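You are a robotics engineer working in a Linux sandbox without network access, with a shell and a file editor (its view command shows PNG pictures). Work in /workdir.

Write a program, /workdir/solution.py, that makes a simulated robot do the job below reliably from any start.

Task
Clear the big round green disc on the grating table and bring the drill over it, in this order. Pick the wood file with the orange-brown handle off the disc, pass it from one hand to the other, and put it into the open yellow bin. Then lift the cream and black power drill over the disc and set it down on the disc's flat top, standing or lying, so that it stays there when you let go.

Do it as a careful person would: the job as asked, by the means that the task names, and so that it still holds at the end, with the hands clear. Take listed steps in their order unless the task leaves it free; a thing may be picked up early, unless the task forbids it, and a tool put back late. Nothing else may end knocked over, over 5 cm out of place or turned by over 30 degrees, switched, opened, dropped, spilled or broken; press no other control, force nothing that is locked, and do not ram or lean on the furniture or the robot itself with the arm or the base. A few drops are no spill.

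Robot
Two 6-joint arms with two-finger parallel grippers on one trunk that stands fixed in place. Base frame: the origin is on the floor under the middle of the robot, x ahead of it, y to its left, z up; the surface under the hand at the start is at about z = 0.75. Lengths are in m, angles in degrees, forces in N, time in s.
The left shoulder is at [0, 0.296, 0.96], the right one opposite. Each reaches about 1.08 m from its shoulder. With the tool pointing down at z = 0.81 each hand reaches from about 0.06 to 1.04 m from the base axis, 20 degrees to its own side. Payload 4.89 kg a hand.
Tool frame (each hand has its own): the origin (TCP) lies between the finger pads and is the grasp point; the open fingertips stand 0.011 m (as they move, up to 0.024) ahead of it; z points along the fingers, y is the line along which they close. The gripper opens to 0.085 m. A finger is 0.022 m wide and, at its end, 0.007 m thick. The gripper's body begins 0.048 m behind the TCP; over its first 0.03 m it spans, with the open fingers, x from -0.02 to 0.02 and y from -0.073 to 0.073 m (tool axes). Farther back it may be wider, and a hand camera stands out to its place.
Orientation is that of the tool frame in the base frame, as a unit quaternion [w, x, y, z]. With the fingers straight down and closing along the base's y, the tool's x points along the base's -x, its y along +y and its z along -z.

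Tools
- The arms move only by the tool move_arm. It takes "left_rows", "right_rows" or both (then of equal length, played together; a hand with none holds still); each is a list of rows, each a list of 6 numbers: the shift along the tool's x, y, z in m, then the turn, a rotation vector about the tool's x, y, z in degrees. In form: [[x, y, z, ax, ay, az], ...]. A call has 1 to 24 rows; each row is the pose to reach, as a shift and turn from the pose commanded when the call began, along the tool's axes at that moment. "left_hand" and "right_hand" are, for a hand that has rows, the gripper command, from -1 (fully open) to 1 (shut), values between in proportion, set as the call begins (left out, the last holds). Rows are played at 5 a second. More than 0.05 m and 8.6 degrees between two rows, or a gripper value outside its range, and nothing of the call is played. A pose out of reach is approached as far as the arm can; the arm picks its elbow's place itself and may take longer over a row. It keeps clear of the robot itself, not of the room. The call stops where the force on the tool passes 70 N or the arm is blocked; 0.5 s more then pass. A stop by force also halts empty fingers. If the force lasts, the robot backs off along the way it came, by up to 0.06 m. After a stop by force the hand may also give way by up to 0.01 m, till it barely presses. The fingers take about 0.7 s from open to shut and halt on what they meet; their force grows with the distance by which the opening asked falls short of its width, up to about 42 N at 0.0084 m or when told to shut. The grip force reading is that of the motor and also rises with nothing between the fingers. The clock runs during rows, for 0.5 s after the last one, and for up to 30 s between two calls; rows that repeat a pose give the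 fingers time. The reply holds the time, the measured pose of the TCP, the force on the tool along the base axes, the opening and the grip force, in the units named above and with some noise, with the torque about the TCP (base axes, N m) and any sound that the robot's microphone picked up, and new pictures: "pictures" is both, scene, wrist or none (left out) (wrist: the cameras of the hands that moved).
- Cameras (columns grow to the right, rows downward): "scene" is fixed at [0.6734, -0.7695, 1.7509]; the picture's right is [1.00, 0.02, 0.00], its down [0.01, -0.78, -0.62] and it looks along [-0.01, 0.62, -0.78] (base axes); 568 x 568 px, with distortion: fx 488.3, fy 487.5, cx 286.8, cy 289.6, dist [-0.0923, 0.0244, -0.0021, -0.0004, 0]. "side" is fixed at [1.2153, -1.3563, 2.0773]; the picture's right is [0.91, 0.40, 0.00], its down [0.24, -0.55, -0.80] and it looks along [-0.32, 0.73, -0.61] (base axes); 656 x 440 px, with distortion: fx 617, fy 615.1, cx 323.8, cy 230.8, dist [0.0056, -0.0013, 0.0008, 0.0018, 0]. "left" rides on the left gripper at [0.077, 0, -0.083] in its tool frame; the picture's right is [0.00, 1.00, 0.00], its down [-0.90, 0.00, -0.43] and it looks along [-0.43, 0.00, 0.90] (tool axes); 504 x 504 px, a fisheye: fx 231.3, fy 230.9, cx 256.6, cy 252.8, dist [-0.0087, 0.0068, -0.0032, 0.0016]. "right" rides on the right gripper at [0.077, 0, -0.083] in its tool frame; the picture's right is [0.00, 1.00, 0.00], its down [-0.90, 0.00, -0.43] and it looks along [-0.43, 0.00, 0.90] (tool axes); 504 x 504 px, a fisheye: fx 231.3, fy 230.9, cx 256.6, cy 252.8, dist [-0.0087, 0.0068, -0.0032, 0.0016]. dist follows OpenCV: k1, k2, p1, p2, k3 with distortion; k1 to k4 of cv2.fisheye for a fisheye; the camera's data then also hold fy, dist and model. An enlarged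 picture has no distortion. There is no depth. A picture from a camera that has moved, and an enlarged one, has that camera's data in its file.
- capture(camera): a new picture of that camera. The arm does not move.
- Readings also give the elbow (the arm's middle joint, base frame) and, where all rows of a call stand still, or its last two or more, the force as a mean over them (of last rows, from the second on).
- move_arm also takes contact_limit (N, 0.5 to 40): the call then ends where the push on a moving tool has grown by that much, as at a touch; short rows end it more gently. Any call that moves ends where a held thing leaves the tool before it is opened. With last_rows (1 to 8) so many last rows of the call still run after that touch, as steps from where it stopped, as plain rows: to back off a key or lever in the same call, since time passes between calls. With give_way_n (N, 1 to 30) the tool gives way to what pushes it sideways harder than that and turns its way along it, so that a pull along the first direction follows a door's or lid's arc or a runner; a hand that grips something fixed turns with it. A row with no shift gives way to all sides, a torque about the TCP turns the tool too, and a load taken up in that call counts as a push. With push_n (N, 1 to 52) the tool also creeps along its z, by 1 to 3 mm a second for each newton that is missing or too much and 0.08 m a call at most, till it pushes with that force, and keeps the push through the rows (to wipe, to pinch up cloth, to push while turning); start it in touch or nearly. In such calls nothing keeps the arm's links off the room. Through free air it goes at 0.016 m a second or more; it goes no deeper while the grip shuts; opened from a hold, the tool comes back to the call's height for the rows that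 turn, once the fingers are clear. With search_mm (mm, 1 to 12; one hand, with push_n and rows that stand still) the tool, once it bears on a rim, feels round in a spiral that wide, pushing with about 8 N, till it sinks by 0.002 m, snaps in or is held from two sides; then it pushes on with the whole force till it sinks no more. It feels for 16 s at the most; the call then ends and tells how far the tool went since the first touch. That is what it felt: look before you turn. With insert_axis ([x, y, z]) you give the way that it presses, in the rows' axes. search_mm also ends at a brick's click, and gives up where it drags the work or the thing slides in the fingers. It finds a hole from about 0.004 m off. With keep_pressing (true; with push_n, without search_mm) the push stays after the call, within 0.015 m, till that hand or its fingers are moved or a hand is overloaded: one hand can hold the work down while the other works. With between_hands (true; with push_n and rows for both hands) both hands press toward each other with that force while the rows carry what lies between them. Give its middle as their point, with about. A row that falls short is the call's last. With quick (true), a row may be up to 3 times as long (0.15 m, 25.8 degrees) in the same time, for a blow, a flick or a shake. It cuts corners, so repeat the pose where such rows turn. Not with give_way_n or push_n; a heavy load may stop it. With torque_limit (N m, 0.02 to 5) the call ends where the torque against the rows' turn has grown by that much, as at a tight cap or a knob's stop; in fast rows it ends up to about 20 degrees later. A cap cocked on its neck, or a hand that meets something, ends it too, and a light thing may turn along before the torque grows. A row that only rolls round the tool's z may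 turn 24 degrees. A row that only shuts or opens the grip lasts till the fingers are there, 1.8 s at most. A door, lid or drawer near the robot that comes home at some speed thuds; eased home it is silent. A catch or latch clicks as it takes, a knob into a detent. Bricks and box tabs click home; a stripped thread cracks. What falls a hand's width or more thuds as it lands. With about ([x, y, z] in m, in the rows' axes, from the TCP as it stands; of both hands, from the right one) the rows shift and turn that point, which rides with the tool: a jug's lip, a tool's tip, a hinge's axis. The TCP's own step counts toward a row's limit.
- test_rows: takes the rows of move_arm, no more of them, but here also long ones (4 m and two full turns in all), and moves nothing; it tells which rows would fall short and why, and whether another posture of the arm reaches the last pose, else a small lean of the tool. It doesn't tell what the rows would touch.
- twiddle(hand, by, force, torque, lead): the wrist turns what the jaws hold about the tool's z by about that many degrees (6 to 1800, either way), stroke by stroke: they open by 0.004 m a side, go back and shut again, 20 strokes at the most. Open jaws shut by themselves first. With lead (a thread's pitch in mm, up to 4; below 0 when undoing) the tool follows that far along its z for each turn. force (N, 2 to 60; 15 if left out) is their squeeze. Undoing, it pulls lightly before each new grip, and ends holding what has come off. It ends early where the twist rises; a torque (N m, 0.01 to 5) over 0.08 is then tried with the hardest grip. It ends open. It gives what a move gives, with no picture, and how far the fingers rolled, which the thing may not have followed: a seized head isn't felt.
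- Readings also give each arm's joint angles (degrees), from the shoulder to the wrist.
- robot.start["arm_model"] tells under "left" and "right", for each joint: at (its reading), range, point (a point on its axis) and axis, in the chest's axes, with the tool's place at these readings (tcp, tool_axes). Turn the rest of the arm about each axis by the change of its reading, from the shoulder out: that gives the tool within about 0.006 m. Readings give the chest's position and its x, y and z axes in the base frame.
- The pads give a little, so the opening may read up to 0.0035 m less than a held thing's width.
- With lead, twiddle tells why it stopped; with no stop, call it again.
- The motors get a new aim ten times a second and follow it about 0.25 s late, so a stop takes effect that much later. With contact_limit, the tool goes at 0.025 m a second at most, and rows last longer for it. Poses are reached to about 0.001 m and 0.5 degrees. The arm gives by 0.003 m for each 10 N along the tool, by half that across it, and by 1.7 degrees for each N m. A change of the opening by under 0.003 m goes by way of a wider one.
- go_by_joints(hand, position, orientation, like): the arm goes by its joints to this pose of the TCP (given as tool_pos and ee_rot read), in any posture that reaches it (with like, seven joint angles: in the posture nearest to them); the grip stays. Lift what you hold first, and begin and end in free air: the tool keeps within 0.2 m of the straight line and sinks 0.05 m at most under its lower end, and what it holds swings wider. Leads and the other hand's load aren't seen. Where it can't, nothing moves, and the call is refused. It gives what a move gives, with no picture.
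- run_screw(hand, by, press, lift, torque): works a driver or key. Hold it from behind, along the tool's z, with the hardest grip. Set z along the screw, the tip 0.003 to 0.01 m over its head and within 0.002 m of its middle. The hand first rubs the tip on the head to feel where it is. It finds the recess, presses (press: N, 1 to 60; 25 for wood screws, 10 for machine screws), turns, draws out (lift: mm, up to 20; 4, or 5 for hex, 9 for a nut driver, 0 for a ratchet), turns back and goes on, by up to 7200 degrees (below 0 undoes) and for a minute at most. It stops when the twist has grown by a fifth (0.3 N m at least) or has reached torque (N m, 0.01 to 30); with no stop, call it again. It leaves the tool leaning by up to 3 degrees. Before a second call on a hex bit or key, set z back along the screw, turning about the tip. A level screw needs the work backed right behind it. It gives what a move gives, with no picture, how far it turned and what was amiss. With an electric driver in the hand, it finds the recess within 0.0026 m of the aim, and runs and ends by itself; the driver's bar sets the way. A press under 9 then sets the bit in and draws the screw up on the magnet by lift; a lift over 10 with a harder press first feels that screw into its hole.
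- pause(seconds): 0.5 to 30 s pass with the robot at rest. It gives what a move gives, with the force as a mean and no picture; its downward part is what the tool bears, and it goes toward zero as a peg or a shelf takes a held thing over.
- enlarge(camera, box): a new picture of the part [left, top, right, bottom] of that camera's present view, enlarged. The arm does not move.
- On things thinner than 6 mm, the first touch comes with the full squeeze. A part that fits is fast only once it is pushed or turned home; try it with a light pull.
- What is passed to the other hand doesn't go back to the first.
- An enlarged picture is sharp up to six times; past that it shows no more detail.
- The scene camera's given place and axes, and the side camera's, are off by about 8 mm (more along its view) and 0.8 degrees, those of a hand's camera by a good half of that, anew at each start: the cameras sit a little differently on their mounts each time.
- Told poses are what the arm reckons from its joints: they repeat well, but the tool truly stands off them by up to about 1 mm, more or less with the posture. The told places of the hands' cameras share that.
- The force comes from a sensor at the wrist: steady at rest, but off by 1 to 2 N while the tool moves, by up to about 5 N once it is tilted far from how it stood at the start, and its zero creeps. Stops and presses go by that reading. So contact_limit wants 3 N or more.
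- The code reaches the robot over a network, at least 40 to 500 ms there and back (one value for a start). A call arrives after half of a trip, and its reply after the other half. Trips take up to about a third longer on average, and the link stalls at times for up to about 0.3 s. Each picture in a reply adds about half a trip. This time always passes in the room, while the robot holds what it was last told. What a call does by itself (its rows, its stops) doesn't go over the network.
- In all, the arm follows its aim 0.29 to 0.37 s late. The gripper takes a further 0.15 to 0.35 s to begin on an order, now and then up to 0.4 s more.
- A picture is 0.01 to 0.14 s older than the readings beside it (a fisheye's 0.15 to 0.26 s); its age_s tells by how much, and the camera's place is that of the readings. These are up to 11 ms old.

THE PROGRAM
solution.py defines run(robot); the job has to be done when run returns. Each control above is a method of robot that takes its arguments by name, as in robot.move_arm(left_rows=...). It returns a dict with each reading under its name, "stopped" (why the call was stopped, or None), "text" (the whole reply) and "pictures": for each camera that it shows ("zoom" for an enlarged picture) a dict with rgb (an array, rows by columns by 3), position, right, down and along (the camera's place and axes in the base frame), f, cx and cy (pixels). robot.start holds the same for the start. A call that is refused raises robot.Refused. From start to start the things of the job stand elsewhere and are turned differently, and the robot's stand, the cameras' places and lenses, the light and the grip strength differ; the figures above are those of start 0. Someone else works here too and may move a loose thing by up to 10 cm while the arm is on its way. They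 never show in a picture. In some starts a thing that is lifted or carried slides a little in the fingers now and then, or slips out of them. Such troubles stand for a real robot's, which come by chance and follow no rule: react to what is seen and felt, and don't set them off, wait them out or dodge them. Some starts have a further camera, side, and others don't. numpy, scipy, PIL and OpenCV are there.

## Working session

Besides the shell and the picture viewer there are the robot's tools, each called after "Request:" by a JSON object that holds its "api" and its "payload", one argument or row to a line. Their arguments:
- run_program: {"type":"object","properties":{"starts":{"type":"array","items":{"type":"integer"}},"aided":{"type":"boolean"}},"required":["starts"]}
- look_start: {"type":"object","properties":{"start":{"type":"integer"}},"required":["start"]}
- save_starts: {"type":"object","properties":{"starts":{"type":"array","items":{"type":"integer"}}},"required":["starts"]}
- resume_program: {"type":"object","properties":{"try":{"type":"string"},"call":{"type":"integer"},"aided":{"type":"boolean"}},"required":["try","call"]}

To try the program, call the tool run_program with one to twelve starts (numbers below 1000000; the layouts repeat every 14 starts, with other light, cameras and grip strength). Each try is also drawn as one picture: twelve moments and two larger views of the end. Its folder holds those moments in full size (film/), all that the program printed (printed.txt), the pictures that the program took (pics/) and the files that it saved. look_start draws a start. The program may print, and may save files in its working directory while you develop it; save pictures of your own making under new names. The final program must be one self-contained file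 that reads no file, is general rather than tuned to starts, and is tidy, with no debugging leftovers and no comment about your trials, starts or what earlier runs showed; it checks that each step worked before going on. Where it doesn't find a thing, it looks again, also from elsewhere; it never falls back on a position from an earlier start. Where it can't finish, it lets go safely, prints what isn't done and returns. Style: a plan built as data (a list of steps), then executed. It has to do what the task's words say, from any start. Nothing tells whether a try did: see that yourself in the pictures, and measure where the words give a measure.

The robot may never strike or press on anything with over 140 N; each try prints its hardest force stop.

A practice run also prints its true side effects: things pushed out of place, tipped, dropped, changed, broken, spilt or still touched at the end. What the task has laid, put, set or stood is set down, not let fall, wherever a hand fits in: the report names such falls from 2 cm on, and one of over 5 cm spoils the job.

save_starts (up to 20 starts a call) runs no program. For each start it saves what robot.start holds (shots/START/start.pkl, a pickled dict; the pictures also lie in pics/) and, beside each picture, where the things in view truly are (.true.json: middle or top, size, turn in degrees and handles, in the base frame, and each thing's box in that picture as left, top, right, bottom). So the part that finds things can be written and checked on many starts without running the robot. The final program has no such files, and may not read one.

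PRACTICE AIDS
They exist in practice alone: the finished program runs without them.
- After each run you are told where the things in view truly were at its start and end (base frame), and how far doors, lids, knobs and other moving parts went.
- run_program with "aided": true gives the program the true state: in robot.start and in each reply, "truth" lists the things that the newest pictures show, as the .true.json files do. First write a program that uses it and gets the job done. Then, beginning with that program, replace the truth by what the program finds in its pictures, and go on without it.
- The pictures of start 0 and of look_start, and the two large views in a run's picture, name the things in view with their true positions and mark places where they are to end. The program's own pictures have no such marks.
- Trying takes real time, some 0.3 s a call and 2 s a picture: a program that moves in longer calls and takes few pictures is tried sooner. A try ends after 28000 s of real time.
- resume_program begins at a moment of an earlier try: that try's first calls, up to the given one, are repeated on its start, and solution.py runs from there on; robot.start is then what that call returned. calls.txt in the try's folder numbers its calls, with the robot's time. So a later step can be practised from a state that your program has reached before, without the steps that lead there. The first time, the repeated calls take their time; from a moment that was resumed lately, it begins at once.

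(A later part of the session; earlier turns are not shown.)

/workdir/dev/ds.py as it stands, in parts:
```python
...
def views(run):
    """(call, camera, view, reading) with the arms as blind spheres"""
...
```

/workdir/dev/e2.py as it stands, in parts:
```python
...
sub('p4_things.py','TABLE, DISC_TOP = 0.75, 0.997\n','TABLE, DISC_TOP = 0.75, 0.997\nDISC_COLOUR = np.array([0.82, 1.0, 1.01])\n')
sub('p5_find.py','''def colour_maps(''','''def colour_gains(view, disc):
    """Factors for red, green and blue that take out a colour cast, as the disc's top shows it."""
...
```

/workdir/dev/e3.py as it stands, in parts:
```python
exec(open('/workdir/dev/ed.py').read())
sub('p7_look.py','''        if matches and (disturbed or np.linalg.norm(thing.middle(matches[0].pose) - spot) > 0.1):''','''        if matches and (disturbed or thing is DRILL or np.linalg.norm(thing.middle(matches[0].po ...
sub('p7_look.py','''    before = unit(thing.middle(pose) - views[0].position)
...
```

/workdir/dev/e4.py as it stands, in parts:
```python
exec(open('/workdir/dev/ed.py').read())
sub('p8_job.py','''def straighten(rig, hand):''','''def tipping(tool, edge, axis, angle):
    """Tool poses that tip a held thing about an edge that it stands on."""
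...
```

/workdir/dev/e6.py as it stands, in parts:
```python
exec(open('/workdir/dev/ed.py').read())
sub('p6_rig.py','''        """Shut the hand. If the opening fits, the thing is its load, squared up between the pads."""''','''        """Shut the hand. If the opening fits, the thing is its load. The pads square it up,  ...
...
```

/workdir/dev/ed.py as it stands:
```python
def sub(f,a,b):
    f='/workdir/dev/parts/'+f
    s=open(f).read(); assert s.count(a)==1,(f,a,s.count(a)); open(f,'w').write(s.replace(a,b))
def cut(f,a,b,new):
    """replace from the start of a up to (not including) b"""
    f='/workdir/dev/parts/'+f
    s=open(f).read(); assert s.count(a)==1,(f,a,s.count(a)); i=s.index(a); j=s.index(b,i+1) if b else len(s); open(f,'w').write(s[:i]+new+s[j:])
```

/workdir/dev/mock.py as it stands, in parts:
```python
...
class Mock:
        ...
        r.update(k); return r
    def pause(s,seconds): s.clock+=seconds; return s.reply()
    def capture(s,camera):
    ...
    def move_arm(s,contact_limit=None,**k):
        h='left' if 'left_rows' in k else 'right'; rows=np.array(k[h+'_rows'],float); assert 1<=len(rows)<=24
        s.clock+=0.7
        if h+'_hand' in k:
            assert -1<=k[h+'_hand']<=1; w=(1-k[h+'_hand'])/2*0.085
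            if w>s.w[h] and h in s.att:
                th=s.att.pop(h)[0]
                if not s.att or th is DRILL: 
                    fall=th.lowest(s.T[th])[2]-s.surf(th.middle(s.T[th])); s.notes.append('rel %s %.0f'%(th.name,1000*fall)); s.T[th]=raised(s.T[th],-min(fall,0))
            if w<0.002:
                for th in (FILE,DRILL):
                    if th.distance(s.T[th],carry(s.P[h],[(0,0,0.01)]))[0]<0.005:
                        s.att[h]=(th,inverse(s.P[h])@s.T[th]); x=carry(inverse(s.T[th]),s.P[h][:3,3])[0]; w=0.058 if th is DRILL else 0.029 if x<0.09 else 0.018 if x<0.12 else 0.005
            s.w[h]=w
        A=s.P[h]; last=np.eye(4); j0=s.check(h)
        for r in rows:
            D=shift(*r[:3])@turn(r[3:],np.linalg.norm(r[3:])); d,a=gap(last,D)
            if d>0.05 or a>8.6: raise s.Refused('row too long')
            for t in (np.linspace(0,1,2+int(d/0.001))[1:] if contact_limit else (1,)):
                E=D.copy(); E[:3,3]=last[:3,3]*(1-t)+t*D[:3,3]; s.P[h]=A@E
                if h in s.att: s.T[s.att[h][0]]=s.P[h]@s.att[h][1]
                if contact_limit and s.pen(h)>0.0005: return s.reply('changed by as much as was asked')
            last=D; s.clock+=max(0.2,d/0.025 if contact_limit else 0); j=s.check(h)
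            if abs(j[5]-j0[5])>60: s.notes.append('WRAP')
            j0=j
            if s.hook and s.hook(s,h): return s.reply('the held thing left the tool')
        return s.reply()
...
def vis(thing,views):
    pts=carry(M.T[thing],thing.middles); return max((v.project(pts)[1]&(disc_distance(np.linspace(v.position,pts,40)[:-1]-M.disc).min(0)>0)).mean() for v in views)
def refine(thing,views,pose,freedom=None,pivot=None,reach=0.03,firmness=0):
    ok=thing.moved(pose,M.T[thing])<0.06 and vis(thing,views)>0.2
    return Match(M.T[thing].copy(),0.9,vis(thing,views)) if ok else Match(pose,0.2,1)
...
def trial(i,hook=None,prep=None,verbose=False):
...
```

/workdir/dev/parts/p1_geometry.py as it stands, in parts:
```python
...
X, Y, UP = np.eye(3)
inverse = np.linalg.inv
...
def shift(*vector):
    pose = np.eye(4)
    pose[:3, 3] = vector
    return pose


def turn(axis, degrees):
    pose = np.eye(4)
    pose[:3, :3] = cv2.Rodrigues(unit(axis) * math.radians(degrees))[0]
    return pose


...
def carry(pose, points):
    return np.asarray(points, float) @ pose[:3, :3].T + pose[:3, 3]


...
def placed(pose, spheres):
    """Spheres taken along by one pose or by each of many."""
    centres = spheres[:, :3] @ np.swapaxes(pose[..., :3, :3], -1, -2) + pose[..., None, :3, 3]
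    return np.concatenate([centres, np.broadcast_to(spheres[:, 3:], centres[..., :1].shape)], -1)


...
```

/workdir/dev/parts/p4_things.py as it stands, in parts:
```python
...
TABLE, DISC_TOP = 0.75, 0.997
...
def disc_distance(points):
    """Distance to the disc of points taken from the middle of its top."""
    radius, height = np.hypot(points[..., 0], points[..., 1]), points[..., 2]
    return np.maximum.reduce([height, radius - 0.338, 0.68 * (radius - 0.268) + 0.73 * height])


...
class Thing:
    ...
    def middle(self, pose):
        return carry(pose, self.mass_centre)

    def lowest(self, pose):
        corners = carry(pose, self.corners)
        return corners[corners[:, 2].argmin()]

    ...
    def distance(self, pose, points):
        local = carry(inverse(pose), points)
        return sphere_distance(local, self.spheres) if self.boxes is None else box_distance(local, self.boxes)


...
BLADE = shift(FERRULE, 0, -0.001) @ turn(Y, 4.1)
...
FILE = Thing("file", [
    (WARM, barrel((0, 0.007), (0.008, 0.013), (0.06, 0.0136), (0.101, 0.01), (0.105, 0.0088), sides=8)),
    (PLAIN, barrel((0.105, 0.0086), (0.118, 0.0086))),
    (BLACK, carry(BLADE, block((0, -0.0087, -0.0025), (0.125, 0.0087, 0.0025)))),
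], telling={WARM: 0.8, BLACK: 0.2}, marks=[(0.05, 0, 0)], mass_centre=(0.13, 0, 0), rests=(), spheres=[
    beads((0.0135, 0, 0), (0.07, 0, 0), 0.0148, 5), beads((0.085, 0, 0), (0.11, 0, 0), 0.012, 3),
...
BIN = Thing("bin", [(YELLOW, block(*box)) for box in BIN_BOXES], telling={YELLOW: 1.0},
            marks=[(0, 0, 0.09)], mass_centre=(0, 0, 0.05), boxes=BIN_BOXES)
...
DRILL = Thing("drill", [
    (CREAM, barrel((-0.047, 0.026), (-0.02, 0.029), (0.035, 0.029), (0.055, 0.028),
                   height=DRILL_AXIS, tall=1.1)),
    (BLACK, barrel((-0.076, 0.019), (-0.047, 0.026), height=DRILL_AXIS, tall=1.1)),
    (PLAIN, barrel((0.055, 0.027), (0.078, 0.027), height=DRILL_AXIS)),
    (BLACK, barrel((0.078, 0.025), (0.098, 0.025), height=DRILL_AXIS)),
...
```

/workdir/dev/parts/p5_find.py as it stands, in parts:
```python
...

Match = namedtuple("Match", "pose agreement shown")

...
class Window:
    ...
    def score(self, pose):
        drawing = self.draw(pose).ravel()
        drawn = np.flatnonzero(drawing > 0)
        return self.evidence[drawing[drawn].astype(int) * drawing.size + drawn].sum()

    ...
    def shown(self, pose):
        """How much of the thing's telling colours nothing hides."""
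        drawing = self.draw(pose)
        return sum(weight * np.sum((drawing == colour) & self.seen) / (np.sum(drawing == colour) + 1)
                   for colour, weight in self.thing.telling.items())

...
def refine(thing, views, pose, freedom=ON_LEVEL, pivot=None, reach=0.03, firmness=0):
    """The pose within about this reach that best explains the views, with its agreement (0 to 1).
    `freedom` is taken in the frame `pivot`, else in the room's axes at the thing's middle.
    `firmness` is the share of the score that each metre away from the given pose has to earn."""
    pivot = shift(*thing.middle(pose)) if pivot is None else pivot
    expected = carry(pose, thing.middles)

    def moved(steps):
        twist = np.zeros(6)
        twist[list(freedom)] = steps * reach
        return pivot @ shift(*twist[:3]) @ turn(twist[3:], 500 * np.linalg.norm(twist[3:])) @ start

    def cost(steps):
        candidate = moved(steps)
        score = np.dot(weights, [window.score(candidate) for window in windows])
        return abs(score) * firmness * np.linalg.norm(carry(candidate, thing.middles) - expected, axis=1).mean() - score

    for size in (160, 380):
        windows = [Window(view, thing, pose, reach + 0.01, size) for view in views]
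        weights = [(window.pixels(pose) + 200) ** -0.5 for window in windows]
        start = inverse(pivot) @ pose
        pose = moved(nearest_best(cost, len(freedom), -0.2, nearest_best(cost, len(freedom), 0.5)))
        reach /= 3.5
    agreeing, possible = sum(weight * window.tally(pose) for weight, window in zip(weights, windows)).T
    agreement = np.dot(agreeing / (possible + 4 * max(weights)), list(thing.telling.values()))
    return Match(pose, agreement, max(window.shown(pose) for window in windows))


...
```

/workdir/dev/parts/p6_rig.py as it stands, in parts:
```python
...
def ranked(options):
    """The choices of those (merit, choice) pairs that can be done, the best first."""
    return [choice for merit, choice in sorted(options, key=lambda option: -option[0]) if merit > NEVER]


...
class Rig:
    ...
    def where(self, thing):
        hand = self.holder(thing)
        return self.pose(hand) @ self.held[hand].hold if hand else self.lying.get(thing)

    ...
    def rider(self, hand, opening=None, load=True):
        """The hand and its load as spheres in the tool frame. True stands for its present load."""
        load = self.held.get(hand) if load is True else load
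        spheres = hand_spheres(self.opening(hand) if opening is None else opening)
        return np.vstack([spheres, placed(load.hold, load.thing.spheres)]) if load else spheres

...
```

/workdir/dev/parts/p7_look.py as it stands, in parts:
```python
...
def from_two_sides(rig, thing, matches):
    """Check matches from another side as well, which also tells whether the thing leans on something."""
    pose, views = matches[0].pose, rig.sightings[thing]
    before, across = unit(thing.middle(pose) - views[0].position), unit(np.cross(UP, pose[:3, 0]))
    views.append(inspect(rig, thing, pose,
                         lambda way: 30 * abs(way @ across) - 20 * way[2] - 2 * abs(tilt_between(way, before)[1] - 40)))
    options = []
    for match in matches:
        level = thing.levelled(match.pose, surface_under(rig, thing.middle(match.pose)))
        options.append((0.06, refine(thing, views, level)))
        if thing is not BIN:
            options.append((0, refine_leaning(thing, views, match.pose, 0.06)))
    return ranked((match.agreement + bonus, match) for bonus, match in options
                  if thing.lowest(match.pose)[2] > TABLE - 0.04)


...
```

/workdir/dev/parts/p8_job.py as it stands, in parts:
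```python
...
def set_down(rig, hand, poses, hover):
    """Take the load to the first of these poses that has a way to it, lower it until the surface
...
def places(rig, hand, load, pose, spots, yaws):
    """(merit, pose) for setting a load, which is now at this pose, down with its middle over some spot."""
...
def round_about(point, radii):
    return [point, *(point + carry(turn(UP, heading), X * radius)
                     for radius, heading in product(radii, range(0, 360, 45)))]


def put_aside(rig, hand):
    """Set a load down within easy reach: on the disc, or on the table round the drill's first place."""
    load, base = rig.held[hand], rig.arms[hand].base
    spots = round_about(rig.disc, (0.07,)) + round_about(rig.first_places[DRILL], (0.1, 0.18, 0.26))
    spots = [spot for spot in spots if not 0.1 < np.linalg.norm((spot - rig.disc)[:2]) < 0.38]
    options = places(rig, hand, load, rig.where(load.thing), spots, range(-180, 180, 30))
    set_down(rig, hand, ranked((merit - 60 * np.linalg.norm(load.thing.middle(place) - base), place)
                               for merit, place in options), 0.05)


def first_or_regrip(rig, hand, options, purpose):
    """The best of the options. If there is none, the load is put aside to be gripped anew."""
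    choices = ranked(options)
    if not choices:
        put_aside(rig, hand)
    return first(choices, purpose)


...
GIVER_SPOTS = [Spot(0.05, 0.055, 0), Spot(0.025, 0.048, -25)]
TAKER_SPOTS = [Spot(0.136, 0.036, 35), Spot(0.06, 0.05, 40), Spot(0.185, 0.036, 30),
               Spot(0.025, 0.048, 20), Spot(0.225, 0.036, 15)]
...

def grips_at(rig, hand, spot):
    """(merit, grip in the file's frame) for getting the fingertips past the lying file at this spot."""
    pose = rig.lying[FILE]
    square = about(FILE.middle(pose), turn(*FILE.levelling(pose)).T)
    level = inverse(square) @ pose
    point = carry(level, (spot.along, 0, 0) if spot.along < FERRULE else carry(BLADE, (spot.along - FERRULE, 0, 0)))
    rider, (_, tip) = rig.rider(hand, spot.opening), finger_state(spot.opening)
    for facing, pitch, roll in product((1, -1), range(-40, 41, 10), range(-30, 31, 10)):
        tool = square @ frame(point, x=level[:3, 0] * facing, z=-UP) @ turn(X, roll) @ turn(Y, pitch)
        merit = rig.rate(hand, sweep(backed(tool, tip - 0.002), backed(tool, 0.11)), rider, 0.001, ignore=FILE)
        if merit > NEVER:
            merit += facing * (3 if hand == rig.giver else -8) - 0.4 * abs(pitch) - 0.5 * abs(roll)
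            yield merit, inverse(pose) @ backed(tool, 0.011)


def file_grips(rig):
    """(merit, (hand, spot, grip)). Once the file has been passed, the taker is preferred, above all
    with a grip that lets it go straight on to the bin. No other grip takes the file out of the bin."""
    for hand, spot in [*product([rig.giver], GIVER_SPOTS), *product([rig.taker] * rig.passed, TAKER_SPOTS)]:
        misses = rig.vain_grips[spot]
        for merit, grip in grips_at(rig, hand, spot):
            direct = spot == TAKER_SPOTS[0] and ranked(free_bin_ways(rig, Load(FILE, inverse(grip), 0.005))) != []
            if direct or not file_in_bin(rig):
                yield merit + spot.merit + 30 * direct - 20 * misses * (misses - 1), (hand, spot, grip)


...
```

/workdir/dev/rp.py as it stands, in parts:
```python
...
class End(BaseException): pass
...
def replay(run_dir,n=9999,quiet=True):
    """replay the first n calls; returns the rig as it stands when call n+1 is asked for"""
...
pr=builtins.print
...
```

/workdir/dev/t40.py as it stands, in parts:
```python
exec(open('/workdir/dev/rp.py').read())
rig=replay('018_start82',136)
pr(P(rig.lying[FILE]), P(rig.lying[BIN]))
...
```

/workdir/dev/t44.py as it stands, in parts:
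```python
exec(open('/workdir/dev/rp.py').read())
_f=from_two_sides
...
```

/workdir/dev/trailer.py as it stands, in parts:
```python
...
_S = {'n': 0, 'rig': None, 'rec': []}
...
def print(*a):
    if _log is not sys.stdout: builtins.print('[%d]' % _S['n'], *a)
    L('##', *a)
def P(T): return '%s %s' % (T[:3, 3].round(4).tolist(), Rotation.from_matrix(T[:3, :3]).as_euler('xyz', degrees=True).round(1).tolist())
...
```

```bash
cd /workdir; grep -n "Match(" dev/*.py | cut -c1-170; python3 - <<'E'
exec(open('/workdir/dev/ed.py').read())
sub('p5_find.py','''Match = namedtuple("Match", "pose agreement shown")''','''# A fitted pose: how well the pictures agree (0 to 1), how much is in view, and the pixels that speak for it.
Match = namedtuple("Match", "pose agreement shown evidence")''')
sub('p5_find.py','''    return Match(pose, agreement, max(window.shown(pose) for window in windows))''',
'''    return Match(pose, agreement, max(window.shown(pose) for window in windows),
                 sum(window.score(pose) for window in windows))''')
sub('p5_find.py','''    """The pose within about this reach that best explains the views, with its agreement (0 to 1).''','''    """The Match within about this reach of a pose that best explains the views.''')
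sub('p7_look.py','''        options.append((0.06, refine(thing, views, level)))''','''        options.append((0.08, refine(thing, views, level)))''')
sub('p7_look.py','''    return ranked((match.agreement + bonus, match) for bonus, match in options
                  if thing.lowest(match.pose)[2] > TABLE - 0.04)''','''    most = max(1, *(match.evidence for _, match in options))
    return ranked((bonus + match.agreement + 0.5 * match.evidence / most, match) for bonus, match in options
                  if thing.lowest(match.pose)[2] > TABLE - 0.04)''')

# put the file aside where it can be gripped squarely
cut('p8_job.py','def put_aside(rig, hand):','def first_or_regrip','''def put_aside(rig, hand):
    """Set a load down where it is easily gripped again: on the disc, or round the drill's first place."""
    load, base = rig.held[hand], rig.arms[hand].base
    spots = round_about(rig.disc, (0.07,)) + round_about(rig.first_places[DRILL], (0.1, 0.18, 0.26))
    spots = [spot for spot in spots if not 0.1 < np.linalg.norm((spot - rig.disc)[:2]) < 0.38]

    def handiness(place):
        room = room_for_square_grip(rig, hand, place) if load.thing is FILE else 0
        return 3 * room - 60 * np.linalg.norm(load.thing.middle(place) - base)

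    options = places(rig, hand, load, rig.where(load.thing), spots, range(-180, 180, 30))
    set_down(rig, hand, ranked((merit + handiness(place), place) for merit, place in options), 0.05)


''')
sub('p8_job.py','''def grips_at(rig, hand, spot):
    """(merit, grip in the file's frame) for getting the fingertips past the lying file at this spot."""
    pose = rig.lying[FILE]
''','''def grips_at(rig, hand, spot, pose, pitches=range(-40, 41, 10), rolls=range(-30, 31, 10)):
    """(merit, grip in the file's frame) for getting the fingertips past the lying file at this spot."""
''')
sub('p8_job.py','product((1, -1), range(-40, 41, 10), range(-30, 31, 10)):','product((1, -1), pitches, rolls):')
sub('p8_job.py','''def file_grips(rig):''','''def room_for_square_grip(rig, hand, pose):
    spot = GIVER_SPOTS[0] if hand == rig.giver else TAKER_SPOTS[0]
    return max((merit for merit, _ in grips_at(rig, hand, spot, pose, [0], [0])), default=-20)


def file_grips(rig):''')
sub('p8_job.py','grips_at(rig, hand, spot):\n            direct','grips_at(rig, hand, spot, rig.lying[FILE]):\n            direct')
E
sed -n 80,120p dev/mock.py
```

```text
dev/mock.py:81:    return Match(M.T[thing].copy(),0.9,vis(thing,views)) if ok else Match(pose,0.2,1)
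dev/mock.py:82:def search(thing,view,disc,rests): return [Match(M.T[thing].copy(),0.9,1)] if vis(thing,[view])>0.6 else []
dev/t2.py:12:    for x in ms[:2]+[Match(true,0,0)]:
    ok=thing.moved(pose,M.T[thing])<0.06 and vis(thing,views)>0.2
    return Match(M.T[thing].copy(),0.9,vis(thing,views)) if ok else Match(pose,0.2,1)
def search(thing,view,disc,rests): return [Match(M.T[thing].copy(),0.9,1)] if vis(thing,[view])>0.6 else []
def disc_votes(view): return 0.5*np.exp(-np.sum((GROUND-M.disc[:2])**2,2)/0.001)
def colour_gains(*a): return np.ones(3)
def camera_offset(*a): return np.zeros(3)
exec(compile(open('/workdir/dev/trailer.py').read(),'trailer','exec'))
def trial(i,hook=None,prep=None,verbose=False):
    global M,_log
    M=Mock(i,hook); _log=sys.stdout if verbose else io.StringIO(); _S['n']=0; t=time.process_time(); old=sys.stdout; sys.stdout=_log
    if prep: prep(M)
    try: run(M)
    except Exception as e: L('## CRASH',repr(e))
    sys.stdout=old
    msgs=[] if verbose else [l.split('##')[1][:95] for l in _log.getvalue().split('\n') if '##' in l and 'Done' not in l]
    room='ROOM' if not verbose and 'STEP make room' in _log.getvalue() else ''
    builtins.print(i,'t%.0f cpu%.0f calls%d pics%d'%(M.clock,time.process_time()-t,M.n,M.pics),room,' '.join('%s%s@%d'%(k,*v) for k,v in M.low.items()),M.notes,msgs if len(msgs)<5 else msgs[:3]+msgs[-1:],flush=True)
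if __name__=='__main__':
    for i in map(int,sys.argv[1:]): trial(i,verbose=len(sys.argv)==2)
```

```bash
cd /workdir; python3 - <<'E'
exec(open('/workdir/dev/ed.py').read())
sub('p8_job.py','rig.rider(hand, spot.opening), finger_state','rig.rider(hand, spot.opening, None), finger_state')
s=open('dev/mock.py').read().replace("0.9,vis(thing,views)) if ok else Match(pose,0.2,1)","0.9,vis(thing,views),900) if ok else Match(pose,0.2,1,0)").replace("0.9,1)] if vis","0.9,1,900)] if vis")
open('dev/mock.py','w').write(s)
E
grep -l "mock.py" dev/t*.py; cat dev/t9.py; cat > dev/t45.py <<'E'
exec(open('/workdir/dev/rp.py').read())
import time
_sd=set_down
def set_down(rig,hand,poses,hover):
    if _S['n']>=N-1:
        for p in poses[:6]: pr(FILE.middle(p).round(2),round(math.degrees(math.atan2(p[1,0],p[0,0]))),round(room_for_square_grip(rig,hand,p),1),file=sys.stderr)
        pr(len(poses),time.process_time()-T0,file=sys.stderr); raise End()
    return _sd(rig,hand,poses,hover)
_pa=put_aside
def put_aside(rig,hand):
    global T0; T0=time.process_time(); _pa(rig,hand)
N=98
replay('018_start82',N)
E
python3 dev/t45.py
```

```text
dev/t10.py
dev/t18.py
dev/t31.py
exec(open('/workdir/dev/ds.py').read())
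class R: pass
def rep(v,disc,D):
    R.disc=disc; L0=globals()['_log']; globals()['_log']=io.StringIO(); ms=likely(R,DRILL,[v],None,DRILL.rests); globals()['_log']=L0
    return ' '.join('%.2f/%d'%(m.agreement,1000*DRILL.moved(m.pose,D)) for m in ms[:3])
run=sys.argv[1]
disc,F,B,D=truth(int(run.split('start')[1])); vs,G,log=balanced(run); pr(run,{k:v.round(2).tolist() for k,v in G.items()})
lo,hi=14,46
if len(sys.argv)>2:
    lo=int(re.findall(r'\[(\d+) \d+\]   DROP',log)[0]); hi=lo+40
    x,y,z,yaw=map(float,re.findall(r'NOT found drill .* truth \[([-\d.]+), ([-\d.]+), ([-\d.]+)\] ([-\d.]+)',log)[-1])
    D=turn(UP,yaw)@DRILL.rests[3]; D=shift(*((x,y,0)-carry(D,(0,0,0.138))*(1,1,0)+UP*TABLE))@D
ims=[]
for i,c,v in vs:
    if lo<=i<=hi and v.project(DRILL.middle(D))[1]:
        v.bin_pose=B; m=refine(DRILL,[v],D); pr(i,c,'d%.2f true %.2f/%.2f %d |'%(np.linalg.norm(v.position-DRILL.middle(D)),m.agreement,m.shown,1000*DRILL.moved(m.pose,D)),rep(v,disc,D))
        if c in HANDS and len(ims)<6 and m.shown>0.5: ims.append((show(v,DRILL,m.pose,size=300),showmap(v,DRILL,m.pose,size=300)))
mont([a for a,b in ims]+[b for a,b in ims],len(ims),'/workdir/dev/m_%s.png'%run)
```

```bash
cd /workdir; cat dev/t31.py | head -50; sed -i "s/replay('018_start82',N)/replay('018_start82',N,quiet=False)/" dev/t45.py; python3 dev/t45.py 2>&1 | grep -v -E "likely|offset| ok " | tail -22 | cut -c1-170
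```

```text
exec(open('mock.py').read().split("if __name__")[0])
class Stop(BaseException): pass
_sd=set_down; cnt=[0]
def set_down(rig,hand,poses,hover):
    cnt[0]+=1
    if cnt[0]<2: return _sd(rig,hand,poses,hover)
    poses=list(poses); pr=lambda *a: builtins.print(*a,file=sys.stderr)
    pr(len(poses),hand,P(rig.pose(hand)),P(rig.held[hand].hold)); pr(rig.arms[hand].posture(rig.pose(hand)[None])[:2], rig.arms[hand].limits)
    for p in poses[:3]:
        g=raised(p@inverse(rig.held[hand].hold),hover); pr(P(p),P(g),rig.arms[hand].posture(g[None])[:2])
    for h in (0,0.03,0.06,0.1,0.15,0.2,0.25,0.3):
        g=raised(rig.pose(hand),h); pr(h,rig.arms[hand].posture(g[None])[1], rig.clearances(hand,g[None],rig.rider(hand),None))
    raise Stop
try: trial(5)
except Stop: pass
[74 154] STEP pick up the file
[74 154] REPLAY MISMATCH capture move_arm
[75 154] ## Setback in 'pick up the file': the left hand fell short
[75 154] STEP pick up the file
[76 154]   >> ['stopped in row 6 (left hand): the force on the tool changed by as much as was asked; the c'] [([-0.1, 0.2, 1.6], 0.0479)]
[76 157] ## Setback in 'pick up the file': the left hand was stopped: stopped in row 6 (left hand): the force on the tool changed by as much as was asked; the commanded p
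[76 157] STEP pick up the file
[77 158] ## Setback in 'pick up the file': the left hand fell short
[77 158] STEP pick up the file
[77 158] REPLAY MISMATCH capture move_arm
[78 158] ## Setback in 'pick up the file': the left hand fell short
[78 158] STEP pick up the file
[79 161] ## Setback in 'pick up the file': the left hand fell short
[79 161] STEP pick up the file
[80 164] ## Setback in 'pick up the file': the left hand fell short
[80 164] STEP pick up the file
[81 164]   >> ['heard: thud', 'stopped in row 15 (left hand): the held thing left the tool; the commanded pose is now the'] [([0.0, 0.1, -0.3], 0.0)]
[81 169] ## Setback in 'pick up the file': the left hand was stopped: stopped in row 15 (left hand): the held thing left the tool; the commanded pose is now the measured 
[81 169] REPLAY MISMATCH pause move_arm
[82 171] ## While letting go: the right hand fell short
[83 174] ## While letting go: the left hand fell short
[83 174] ## Not done: pick up the file; pass the file; put the file into the bin; set the drill on the disc; take the hands away
```

```bash
cd /workdir; cat dev/t10.py; echo ----; cat dev/t18.py
```

```text
exec(open('/workdir/dev/mock.py').read().split("if __name__")[0])
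import random
def colour_gains(*a): return np.ones(3)
def trial_drop(seed):
    R=random.Random(seed); i=seed%14; left=[1]; kind=R.choice([3,3,3,1,2,0]); 
    def hook(s,h):
        if left and s.att.get(h,(0,))[0] is DRILL and s.T[DRILL][2,3]>0.9:
            left.pop(); s.att.pop(h); s.w[h]=0.0
            for k in range(500):
                p=s.T[DRILL]; ondisc=R.random()<0.25
                at=s.disc+[R.uniform(-.1,.1),R.uniform(-.1,.1),0] if ondisc else np.array([p[0,3]+R.uniform(-.15,.05),p[1,3]+R.uniform(-.08,.08),TABLE])
                q=shift(*at)@turn(UP,180+R.gauss(0,10 if kind==3 else 30))@DRILL.rests[kind]; sp=placed(q,DRILL.spheres)
                if ondisc and np.linalg.norm((sp[:,:3]-s.disc)[:,:2],axis=1).max()<0.24 or not ondisc and min((disc_distance(sp[:,:3]-s.disc)-sp[:,3]).min(),(BIN.distance(s.T[BIN],sp[:,:3])-sp[:,3]).min())>0.003 and np.linalg.norm((at-s.T[BIN][:3,3])[:2])>0.12: break
            s.T[DRILL]=q; s.notes.append('k%d %s'%(kind,(at-s.disc).round(2).tolist())); return True
    trial(i,hook,verbose=len(sys.argv)==2)
for a in sys.argv[1:]: trial_drop(int(a))
----
import sys; sys.argv=['x']; exec(open('/workdir/dev/mock.py').read().split("if __name__")[0])
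trial(5); rig=_S['rig']; print=builtins.print
print(P(rig.lying[DRILL]),P(rig.lying[BIN]),rig.disc,rig.missing,rig.held)
pose=rig.lying[DRILL]; hand='right'
for m,g in drill_grips(pose):
    j,e,_=rig.arms[hand].posture((pose@g)[None])
    if e[0]>4: print(hand,round(m,1),j[0].round(),round(rig.rate(hand,[pose@g,backed(pose@g,0.1),raised(pose@g,0.03)],rig.rider(hand,WIDE),0.002,ignore=DRILL),1),len(disc_places(rig,hand,Load(DRILL,inverse(g),0.058),pose)))
```

```bash
cd /workdir; cat > dev/t46.py <<'E'
# mock: the taker drops the file on the way to the bin; it lands flat somewhere below
exec(open('/workdir/dev/mock.py').read().split("if __name__")[0])
import random
def trial_drop(seed):
    R=random.Random(seed); i=seed%14; left=[R.choice([0.05,0.1,0.15,0.2,0.25,0.3])]
    def hook(s,h):
        if left and h=='left' and 'into the bin' in _S['step'] and h in s.att and np.linalg.norm((FILE.middle(s.T[FILE])-s.T[BIN][:3,3])[:2])<left[0]:
            left.pop(); s.att.pop(h); s.w[h]=0.0; p=s.T[FILE]; yaw=math.degrees(math.atan2(p[1,0],p[0,0]))
            for k in range(2000):
                w=0.04+k*0.0002; at=FILE.middle(p)*(1,1,0)+[R.gauss(0,w),R.gauss(0,w),0]; ondisc=np.linalg.norm((at-s.disc)[:2])<0.2
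                q=shift(*at+UP*(DISC_TOP if ondisc else TABLE))@turn(UP,yaw+R.gauss(0,35))@shift(-0.13,0,0)@FILE.rests[0]; sp=placed(q,FILE.spheres)
                gaps=[(disc_distance(sp[:,:3]-s.disc)-sp[:,3]).min()+0.015]+[(t.distance(s.T[t],sp[:,:3])-sp[:,3]).min() for t in (BIN,DRILL)]
                if at[0]>0.42 and (ondisc or min(gaps)>0.003): break
            s.T[FILE]=q; s.notes.append('%s gaps %s'%(at[:2].round(2).tolist(),(1000*np.array(gaps)).round().astype(int).tolist())); return True
    trial(i,hook,verbose=len(sys.argv)==2)
for a in sys.argv[1:]: builtins.print('seed',a,end=' '); trial_drop(int(a))
E
(python3 dev/t46.py $(seq 0 20) > dev/a.txt & python3 dev/t46.py $(seq 21 41) > dev/b.txt; wait); cat dev/a.txt dev/b.txt | python3 -c "
import sys,re
for l in sys.stdin:
    l=re.sub(r\"Setback in '[^']*':\",'',l); l=re.sub(r\", 'rel [a-z]* -?\d+'\",'',l); l=l.replace('the file slipped out of the left hand','SLIP').replace('there is no way to','NOWAY'); l=re.sub(r'pics\d+ |@\d+','',l); print(l.strip()[:250])"
```

```text
seed 0 0 t262 cpu11 calls131  ease18 disc-3 arm14 file5 bin1 drill12 ['[0.6, 0.09] gaps [170, 7, 95]'] ["  SLIP", "  NOWAY bring the file into the bin"]
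seed 1 1 t320 cpu29 calls164  ease15 disc-3 arm14 file0 bin2 drill12 ['[0.64, 0.04] gaps [112, 43, 108]'] ["  SLIP", "  the left hand missed the file", "  the left hand missed the file", "  NOWAY bring the file into the bin"]
seed 2 2 t414 cpu73 calls209  ease13 disc2 arm14 file-3 bin12 drill5 ['[0.75, 0.07] gaps [29, 29, 46]'] ["  SLIP", "  the left hand missed the file", "  the left hand missed the file", ' Not done: pick up the file; pass the file; put the file into th
seed 3 3 t344 cpu25 calls168  ease10 disc-3 arm14 file0 bin2 drill12 ['[0.71, 0.12] gaps [99, 47, 48]'] ["  SLIP", "  the left hand missed the file", "  the left hand missed the file", "  NOWAY bring the file into the bin"]
seed 4 4 t249 cpu12 calls128  ease13 disc-3 arm14 file5 bin2 drill12 ['[0.65, 0.08] gaps [98, 22, 109]'] ["  SLIP", "  NOWAY bring the file into the bin"]
seed 5 5 t386 cpu27 calls189 ROOM ease8 disc-8 arm14 file0 bin2 drill8 ['rel drill -5', '[0.73, -0.17] gaps [14, 136, 86]'] ["  SLIP", "  the left hand missed the file", "  the left hand missed the file", "  NOWAY bring the file into the bin"]
seed 6 6 t233 cpu17 calls114  ease14 disc-5 arm14 file5 bin2 drill0 ['[0.72, -0.06] gaps [7, 112, 103]'] ["  SLIP"]
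seed 7 7 t235 cpu9 calls116  ease11 disc-3 arm14 file5 bin2 drill8 ['[0.66, 0.23] gaps [260, 22, 132]'] ["  SLIP"]
seed 8 8 t115 cpu9 calls65  ease18 disc2 arm14 file13 bin182 drill98 ['[0.87, 0.1] gaps [167, 49, 36]'] ["  SLIP", "  NOWAY grip the file", "  NOWAY grip the file", ' Not done: pick up the file; pass the file; put the file into the bin; set the drill
seed 9 9 t221 cpu9 calls113  ease18 disc-3 arm14 file5 bin2 drill12 ['[0.56, 0.12] gaps [167, 60, 203]'] ["  SLIP"]
seed 10 10 t261 cpu11 calls130  ease10 disc-3 arm14 file5 bin2 drill12 ['[0.58, -0.06] gaps [17, 91, 129]'] ["  SLIP", "  NOWAY bring the file into the bin"]
seed 11 11 t334 cpu25 calls166  ease18 disc-3 arm14 file0 bin2 drill12 ['[0.71, 0.1] gaps [110, 119, 62]'] ["  SLIP", "  the left hand missed the file", "  the left hand missed the file", "  NOWAY bring the file into the bin"]
seed 12 12 t264 cpu20 calls131  ease18 disc-3 arm14 file5 bin-6 drill8 ['[0.68, 0.08] gaps [59, 3, 106]'] ["  SLIP", "  NOWAY bring the file into the bin"]
seed 13 13 t355 cpu24 calls171  ease8 disc-3 arm14 file0 bin2 drill8 ['[0.68, 0.2] gaps [148, 42, 55]'] ["  SLIP", "  the left hand missed the file", "  the left hand missed the file", "  NOWAY bring the file into the bin"]
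seed 14 0 t266 cpu11 calls131  ease18 disc-3 arm14 file5 bin0 drill12 ['[0.65, 0.11] gaps [89, 10, 153]'] ["  SLIP", "  NOWAY bring the file into the bin"]
seed 15 1 t323 cpu31 calls164  ease15 disc-3 arm14 file0 bin2 drill12 ['[0.61, 0.06] gaps [105, 17, 140]'] ["  SLIP", "  the left hand missed the file", "  the left hand missed the file", "  NOWAY bring the file into the bin"]
seed 16 2 t351 cpu13 calls171  ease18 disc-3 arm14 file0 bin2 drill12 ['[0.73, -0.22] gaps [14, 199, 156]'] ["  SLIP", "  the left hand missed the file", "  the left hand missed the file", "  NOWAY bring the file into the bin"]
seed 17 3 t271 cpu9 calls132  ease10 disc-3 arm14 file5 bin2 drill12 ['[0.73, 0.06] gaps [30, 41, 60]'] ["  SLIP", "  NOWAY bring the file into the bin"]
seed 18 4 t248 cpu11 calls128  ease13 disc-3 arm14 file5 bin2 drill12 ['[0.69, 0.14] gaps [155, 16, 102]'] ["  SLIP", "  NOWAY bring the file into the bin"]
seed 19 5 t394 cpu23 calls190 ROOM ease8 disc-4 arm14 file0 bin2 drill8 ['rel drill -5', '[0.71, -0.19] gaps [14, 154, 103]'] ["  SLIP", "  the left hand missed the file", "  the left hand missed the file", "  NOWAY bring the file into the bin"]
seed 20 6 t260 cpu10 calls128  ease14 disc-3 arm14 file5 bin2 drill12 ['[0.75, -0.1] gaps [9, 183, 91]'] ["  SLIP", "  NOWAY bring the file into the bin"]
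seed 21 7 t221 cpu8 calls113  ease11 disc-3 arm14 file5 bin2 drill8 ['[0.58, 0.28] gaps [253, 60, 202]'] ["  SLIP"]
seed 22 8 t115 cpu10 calls65  ease18 disc2 arm14 file13 bin182 drill98 ['[0.82, 0.07] gaps [119, 11, 44]'] ["  SLIP", "  NOWAY grip the file", "  NOWAY grip the file", ' Not done: pick up the file; pass the file; put the file into the bin; set the dr
seed 23 9 t315 cpu23 calls163  ease18 disc-3 arm14 file0 bin2 drill12 ['[0.58, 0.2] gaps [267, 35, 153]'] ["  SLIP", "  the left hand missed the file", "  the left hand missed the file", "  NOWAY bring the file into the bin"]
seed 24 10 t335 cpu33 calls165  ease10 disc-3 arm14 file0 bin2 drill12 ['[0.54, -0.05] gaps [28, 44, 173]'] ["  SLIP", "  the left hand missed the file", "  the left hand missed the file", "  NOWAY bring the file into the bin"]
seed 25 11 t254 cpu11 calls129  ease18 disc-3 arm14 file5 bin2 drill12 ['[0.67, 0.08] gaps [58, 61, 105]'] ["  SLIP", "  NOWAY bring the file into the bin"]
seed 26 12 t120 cpu12 calls67  ease19 disc2 arm14 file13 bin223 drill117 ['[0.58, -0.07] gaps [8, 86, 139]'] ["  SLIP", "  NOWAY grip the file", "  NOWAY grip the file", ' Not done: pick up the file; pass the file; put the file into the bin; set the 
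seed 27 13 t269 cpu12 calls133  ease8 disc-3 arm14 file5 bin2 drill8 ['[0.68, 0.09] gaps [46, 197, 60]'] ["  SLIP", "  NOWAY bring the file into the bin"]
seed 28 0 t399 cpu62 calls189  ease10 disc-3 arm14 file0 bin2 drill-8 ['[0.69, 0.18] gaps [133, 6, 121]'] ["  SLIP", "  the left hand missed the file", "  the left hand missed the file", "  NOWAY bring the file into the bin"]
seed 29 1 t330 cpu30 calls166  ease15 disc-3 arm14 file0 bin2 drill6 ['[0.71, 0.0] gaps [36, 40, 80]'] ["  SLIP", "  the left hand missed the file", "  the left hand missed the file", "  NOWAY bring the file into the bin"]
seed 30 2 t358 cpu15 calls171  ease18 disc-3 arm14 file0 bin2 drill12 ['[0.65, -0.23] gaps [14, 202, 228]'] ["  SLIP", "  the left hand missed the file", "  the left hand missed the file", "  NOWAY bring the file into the bin"]
seed 31 3 t137 cpu10 calls70  ease10 disc2 arm14 file13 bin166 drill75 ['[0.84, 0.15] gaps [211, 9, 45]'] ["  SLIP", "  NOWAY grip the file", "  NOWAY grip the file", ' Not done: pick up the file; pass the file; put the file into the bin; set the dri
seed 32 4 t308 cpu24 calls160  ease13 disc-3 arm14 file0 bin2 drill12 ['[0.7, 0.24] gaps [211, 26, 94]'] ["  SLIP", "  the left hand missed the file", "  the left hand missed the file", "  NOWAY bring the file into the bin"]
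seed 33 5 t406 cpu27 calls193 ROOM ease8 disc-8 arm14 file0 bin2 drill8 ['rel drill -5', '[0.66, -0.2] gaps [14, 158, 122]'] ["  SLIP", "  the left hand missed the file", "  the left hand missed the file", "  NOWAY bring the file into the bin"]
seed 34 6 t330 cpu24 calls163  ease14 disc-3 arm14 file0 bin2 drill1 ['[0.71, -0.01] gaps [48, 67, 79]'] ["  SLIP", "  the left hand missed the file", "  the left hand missed the file", "  NOWAY bring the file into the bin"]
seed 35 7 t222 cpu8 calls113  ease11 disc-3 arm14 file5 bin2 drill8 ['[0.67, 0.17] gaps [201, 80, 91]'] ["  SLIP"]
seed 36 8 t112 cpu9 calls65  ease18 disc2 arm14 file13 bin191 drill98 ['[0.82, 0.09] gaps [185, 15, 41]'] ["  SLIP", "  NOWAY grip the file", "  NOWAY grip the file", ' Not done: pick up the file; pass the file; put the file into the bin; set the dri
seed 37 9 t218 cpu8 calls113  ease18 disc-3 arm14 file5 bin2 drill12 ['[0.52, -0.01] gaps [59, 237, 184]'] ["  SLIP"]
seed 38 10 t450 cpu66 calls213  ease6 disc2 arm14 file-3 bin55 drill81 ['[0.55, -0.08] gaps [7, 119, 156]'] ["  SLIP", "  the left hand missed the file", "  the left hand missed the file", ' Not done: pick up the file; pass the file; put the file int
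seed 39 11 t345 cpu21 calls169  ease16 disc-3 arm14 file0 bin2 drill12 ['[0.68, 0.22] gaps [276, 31, 156]'] ["  SLIP", "  the left hand missed the file", "  the left hand missed the file", "  NOWAY bring the file into the bin"]
seed 40 12 t272 cpu11 calls133  ease18 disc-3 arm14 file5 bin2 drill10 ['[0.71, 0.02] gaps [18, 91, 23]'] ["  SLIP", "  NOWAY bring the file into the bin"]
seed 41 13 t333 cpu24 calls165  ease8 disc-3 arm14 file0 bin2 drill-1 ['[0.72, 0.21] gaps [150, 10, 50]'] ["  SLIP", "  the left hand missed the file", "  the left hand missed the file", "  NOWAY bring the file into the bin"]
```

```bash
cd /workdir; python3 dev/t46.py 1 | grep -v -E "likely|offset| ok " | sed -n '/slipped/,$p' | cut -c1-150 | head -40;
```

```text
[63 111] ## Setback in 'put the file into the bin': the file slipped out of the left hand
[63 111] STEP find the bin, the file and the drill
[69 122]  two sides ['0.90', '0.90'] 1.00 [0.5073, 0.0417, 0.764] [0.0, 0.4, -1.0]
[69 122] STEP pick up the file
[71 125]  recheck file agr 0.90 shown 1.00 moved 0.0 [0.5073, 0.0417, 0.764] [0.0, 0.4, -1.0]
[74 131]  recheck file agr 0.90 shown 1.00 moved 0.0 [0.5073, 0.0417, 0.764] [0.0, 0.4, -1.0]
[75 131]   >> ['stopped changed by as much as was asked'] [([0, 0, np.float64(2.636320589501129)], 0.036)]
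[77 134]  recheck file agr 0.90 shown 1.00 moved 0.0 [0.5073, 0.0417, 0.764] [0.0, 0.4, -1.0]
[80 141] ## Setback in 'pick up the file': the left hand missed the file
[80 141] STEP find the bin, the file and the drill
[85 151]  two sides ['0.90', '0.90'] 1.00 [0.5073, 0.0417, 0.764] [0.0, 0.4, -1.0]
[85 151] STEP pick up the file
[87 155]  recheck file agr 0.90 shown 1.00 moved 0.0 [0.5073, 0.0417, 0.764] [0.0, 0.4, -1.0]
[90 161]  recheck file agr 0.90 shown 1.00 moved 0.0 [0.5073, 0.0417, 0.764] [0.0, 0.4, -1.0]
[91 161]   >> ['stopped changed by as much as was asked'] [([0, 0, np.float64(2.636320589491603)], 0.036)]
[93 164]  recheck file agr 0.90 shown 1.00 moved 0.0 [0.5073, 0.0417, 0.764] [0.0, 0.4, -1.0]
[96 170] ## Setback in 'pick up the file': the left hand missed the file
[96 170] STEP find the bin, the file and the drill
[102 182]  two sides ['0.90', '0.90'] 1.00 [0.5073, 0.0417, 0.764] [0.0, 0.4, -1.0]
[102 182] STEP pick up the file
[104 186]  recheck file agr 0.90 shown 1.00 moved 0.0 [0.5073, 0.0417, 0.764] [0.0, 0.4, -1.0]
[107 192]  recheck file agr 0.90 shown 1.00 moved 0.0 [0.5073, 0.0417, 0.764] [0.0, 0.4, -1.0]
[108 192]   >> ['stopped changed by as much as was asked'] [([0, 0, np.float64(3.841304712853566)], 0.05)]
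[110 196]  recheck file agr 0.90 shown 1.00 moved 0.0 [0.5073, 0.0417, 0.764] [0.0, 0.4, -1.0]
[112 200] STEP put the file into the bin
[115 207]   >> ['stopped changed by as much as was asked'] [([0, 0, np.float64(3.9799679170085644)], 0.029)]
[118 215]  recheck file agr 0.90 shown 1.00 moved 3.8 [0.786, 0.3203, 0.764] [0.0, 0.4, -1.0]
[118 215] ## Setback in 'put the file into the bin': there is no way to bring the file into the bin
[118 215] STEP pick up the file
[120 217]  recheck file agr 0.90 shown 1.00 moved 0.0 [0.786, 0.3203, 0.764] [0.0, 0.4, -1.0]
[123 223]  recheck file agr 0.90 shown 1.00 moved 0.0 [0.786, 0.3203, 0.764] [0.0, 0.4, -1.0]
[124 223]   >> ['stopped changed by as much as was asked'] [([0, 0, np.float64(4.6998267701468865)], 0.036)]
[126 226]  recheck file agr 0.90 shown 1.00 moved 0.0 [0.786, 0.3203, 0.764] [0.0, 0.4, -1.0]
[129 231]  hold left file agr 0.90 [0.1359, -0.0, 0.0102] [-180.0, -0.4, -180.0] w 0.005
[129 231] STEP put the file into the bin
[131 237]  recheck bin agr 0.90 shown 1.00 moved 0.0 [0.644, 0.217, 0.75] [0.0, 0.0, -179.0]
[131 237]  detector 0.90 moved 0.0
[133 239]  recheck bin agr 0.90 shown 1.00 moved 0.0 [0.644, 0.217, 0.75] [0.0, 0.0, -179.0]
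[140 258]  recheck bin agr 0.90 shown 1.00 moved 0.0 [0.644, 0.217, 0.75] [0.0, 0.0, -179.0]
[141 259]  recheck file agr 0.90 shown 1.00 moved 7.6 [0.581, 0.3221, 0.778] [2.8, 1.7, -59.1]
```

```bash
cd /workdir; python3 - <<'E'
s=open('dev/mock.py').read()
a="if th.distance(s.T[th],carry(s.P[h],[(0,0,0.01)]))[0]<0.005:"
b="if (s.pinch(h) if th is FILE else th.distance(s.T[th],carry(s.P[h],[(0,0,0.01)]))[0]<0.005):"
assert a in s
s=s.replace(a,b).replace("    def pause(s,seconds)","""    def pinch(s,h):
        line=np.vstack([np.linspace((0,0,0),(0.12,0,0),60),carry(BLADE,np.linspace((0,0,0),(0.125,0,0),60))]); p=carry(inverse(s.P[h])@s.T[FILE],line)
        p=p[(abs(p[:,0])<0.011)&(abs(p[:,1])<0.02)]
        if len(p) and p[:,2].min()>0.018: s.notes.append('shallow%.0f'%(1000*p[:,2].min()))
        return len(p) and -0.012<p[:,2].min()<0.022
    def pause(s,seconds)""")
open('dev/mock.py','w').write(s)
E
cat > dev/f46.py <<'E'
import sys,re
for l in sys.stdin:
    l=re.sub(r"Setback in '[^']*':",'',l); l=re.sub(r", 'rel [a-z]* -?\d+'",'',l); l=l.replace('the file slipped out of the left hand','SLIP').replace('there is no way to','NOWAY').replace('bring the file into the bin','bin').replace('"',''); l=re.sub(r'pics\d+ |@\d+|calls\d+ |arm14 ','',l); print(l.strip()[:190])
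E
(python3 dev/t46.py 1 2 3 5 11 13 15 > dev/a.txt & python3 dev/t46.py 16 23 24 28 29 38 41 > dev/b.txt; wait); cat dev/a.txt dev/b.txt | python3 dev/f46.py
```

```text
seed 1 1 t238 cpu8  ease15 disc-3 arm14 file5 bin2 drill12 ['[0.64, 0.04] gaps [112, 43, 108]'] [  SLIP]
seed 2 2 t264 cpu17  ease18 disc-3 arm14 file5 bin2 drill12 ['[0.75, 0.07] gaps [29, 29, 46]', 'shallow18'] [  SLIP,   NOWAY bin]
seed 3 3 t231 cpu9  ease10 disc-3 arm14 file5 bin-1 drill12 ['[0.71, 0.12] gaps [99, 47, 48]'] [  SLIP]
seed 5 5 t280 cpu23 ROOM ease8 disc-3 arm14 file5 bin-1 drill8 ['rel drill -5', '[0.73, -0.17] gaps [14, 136, 86]'] [  SLIP]
seed 11 11 t222 cpu9  ease18 disc-3 arm14 file5 bin2 drill12 ['[0.71, 0.1] gaps [110, 119, 62]', 'shallow21'] [  SLIP]
seed 13 13 t256 cpu10  ease8 disc-3 arm14 file5 bin2 drill8 ['[0.68, 0.2] gaps [148, 42, 55]', 'shallow21'] [  SLIP]
seed 15 1 t234 cpu9  ease15 disc-3 arm14 file5 bin2 drill12 ['[0.61, 0.06] gaps [105, 17, 140]', 'shallow21'] [  SLIP]
seed 16 2 t230 cpu8  ease18 disc-3 arm14 file5 bin2 drill12 ['[0.73, -0.22] gaps [14, 199, 156]', 'shallow21'] [  SLIP]
seed 23 9 t214 cpu7  ease18 disc-3 arm14 file5 bin2 drill12 ['[0.58, 0.2] gaps [267, 35, 153]'] [  SLIP]
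seed 24 10 t228 cpu9  ease10 disc-3 arm14 file5 bin2 drill12 ['[0.54, -0.05] gaps [28, 44, 173]'] [  SLIP]
seed 28 0 t238 cpu14  ease18 disc-3 arm14 file5 bin2 drill12 ['[0.69, 0.18] gaps [133, 6, 121]', 'shallow21'] [  SLIP]
seed 29 1 t228 cpu16  ease15 disc-3 arm14 file5 bin-1 drill12 ['[0.71, 0.0] gaps [36, 40, 80]'] [  SLIP]
seed 38 10 t276 cpu29  ease10 disc-5 arm14 file5 bin2 drill12 ['[0.55, -0.08] gaps [7, 119, 156]', 'shallow21'] [  SLIP,   NOWAY bin]
seed 41 13 t241 cpu10  ease8 disc-3 arm14 file5 bin2 drill5 ['[0.72, 0.21] gaps [150, 10, 50]'] [  SLIP]
```

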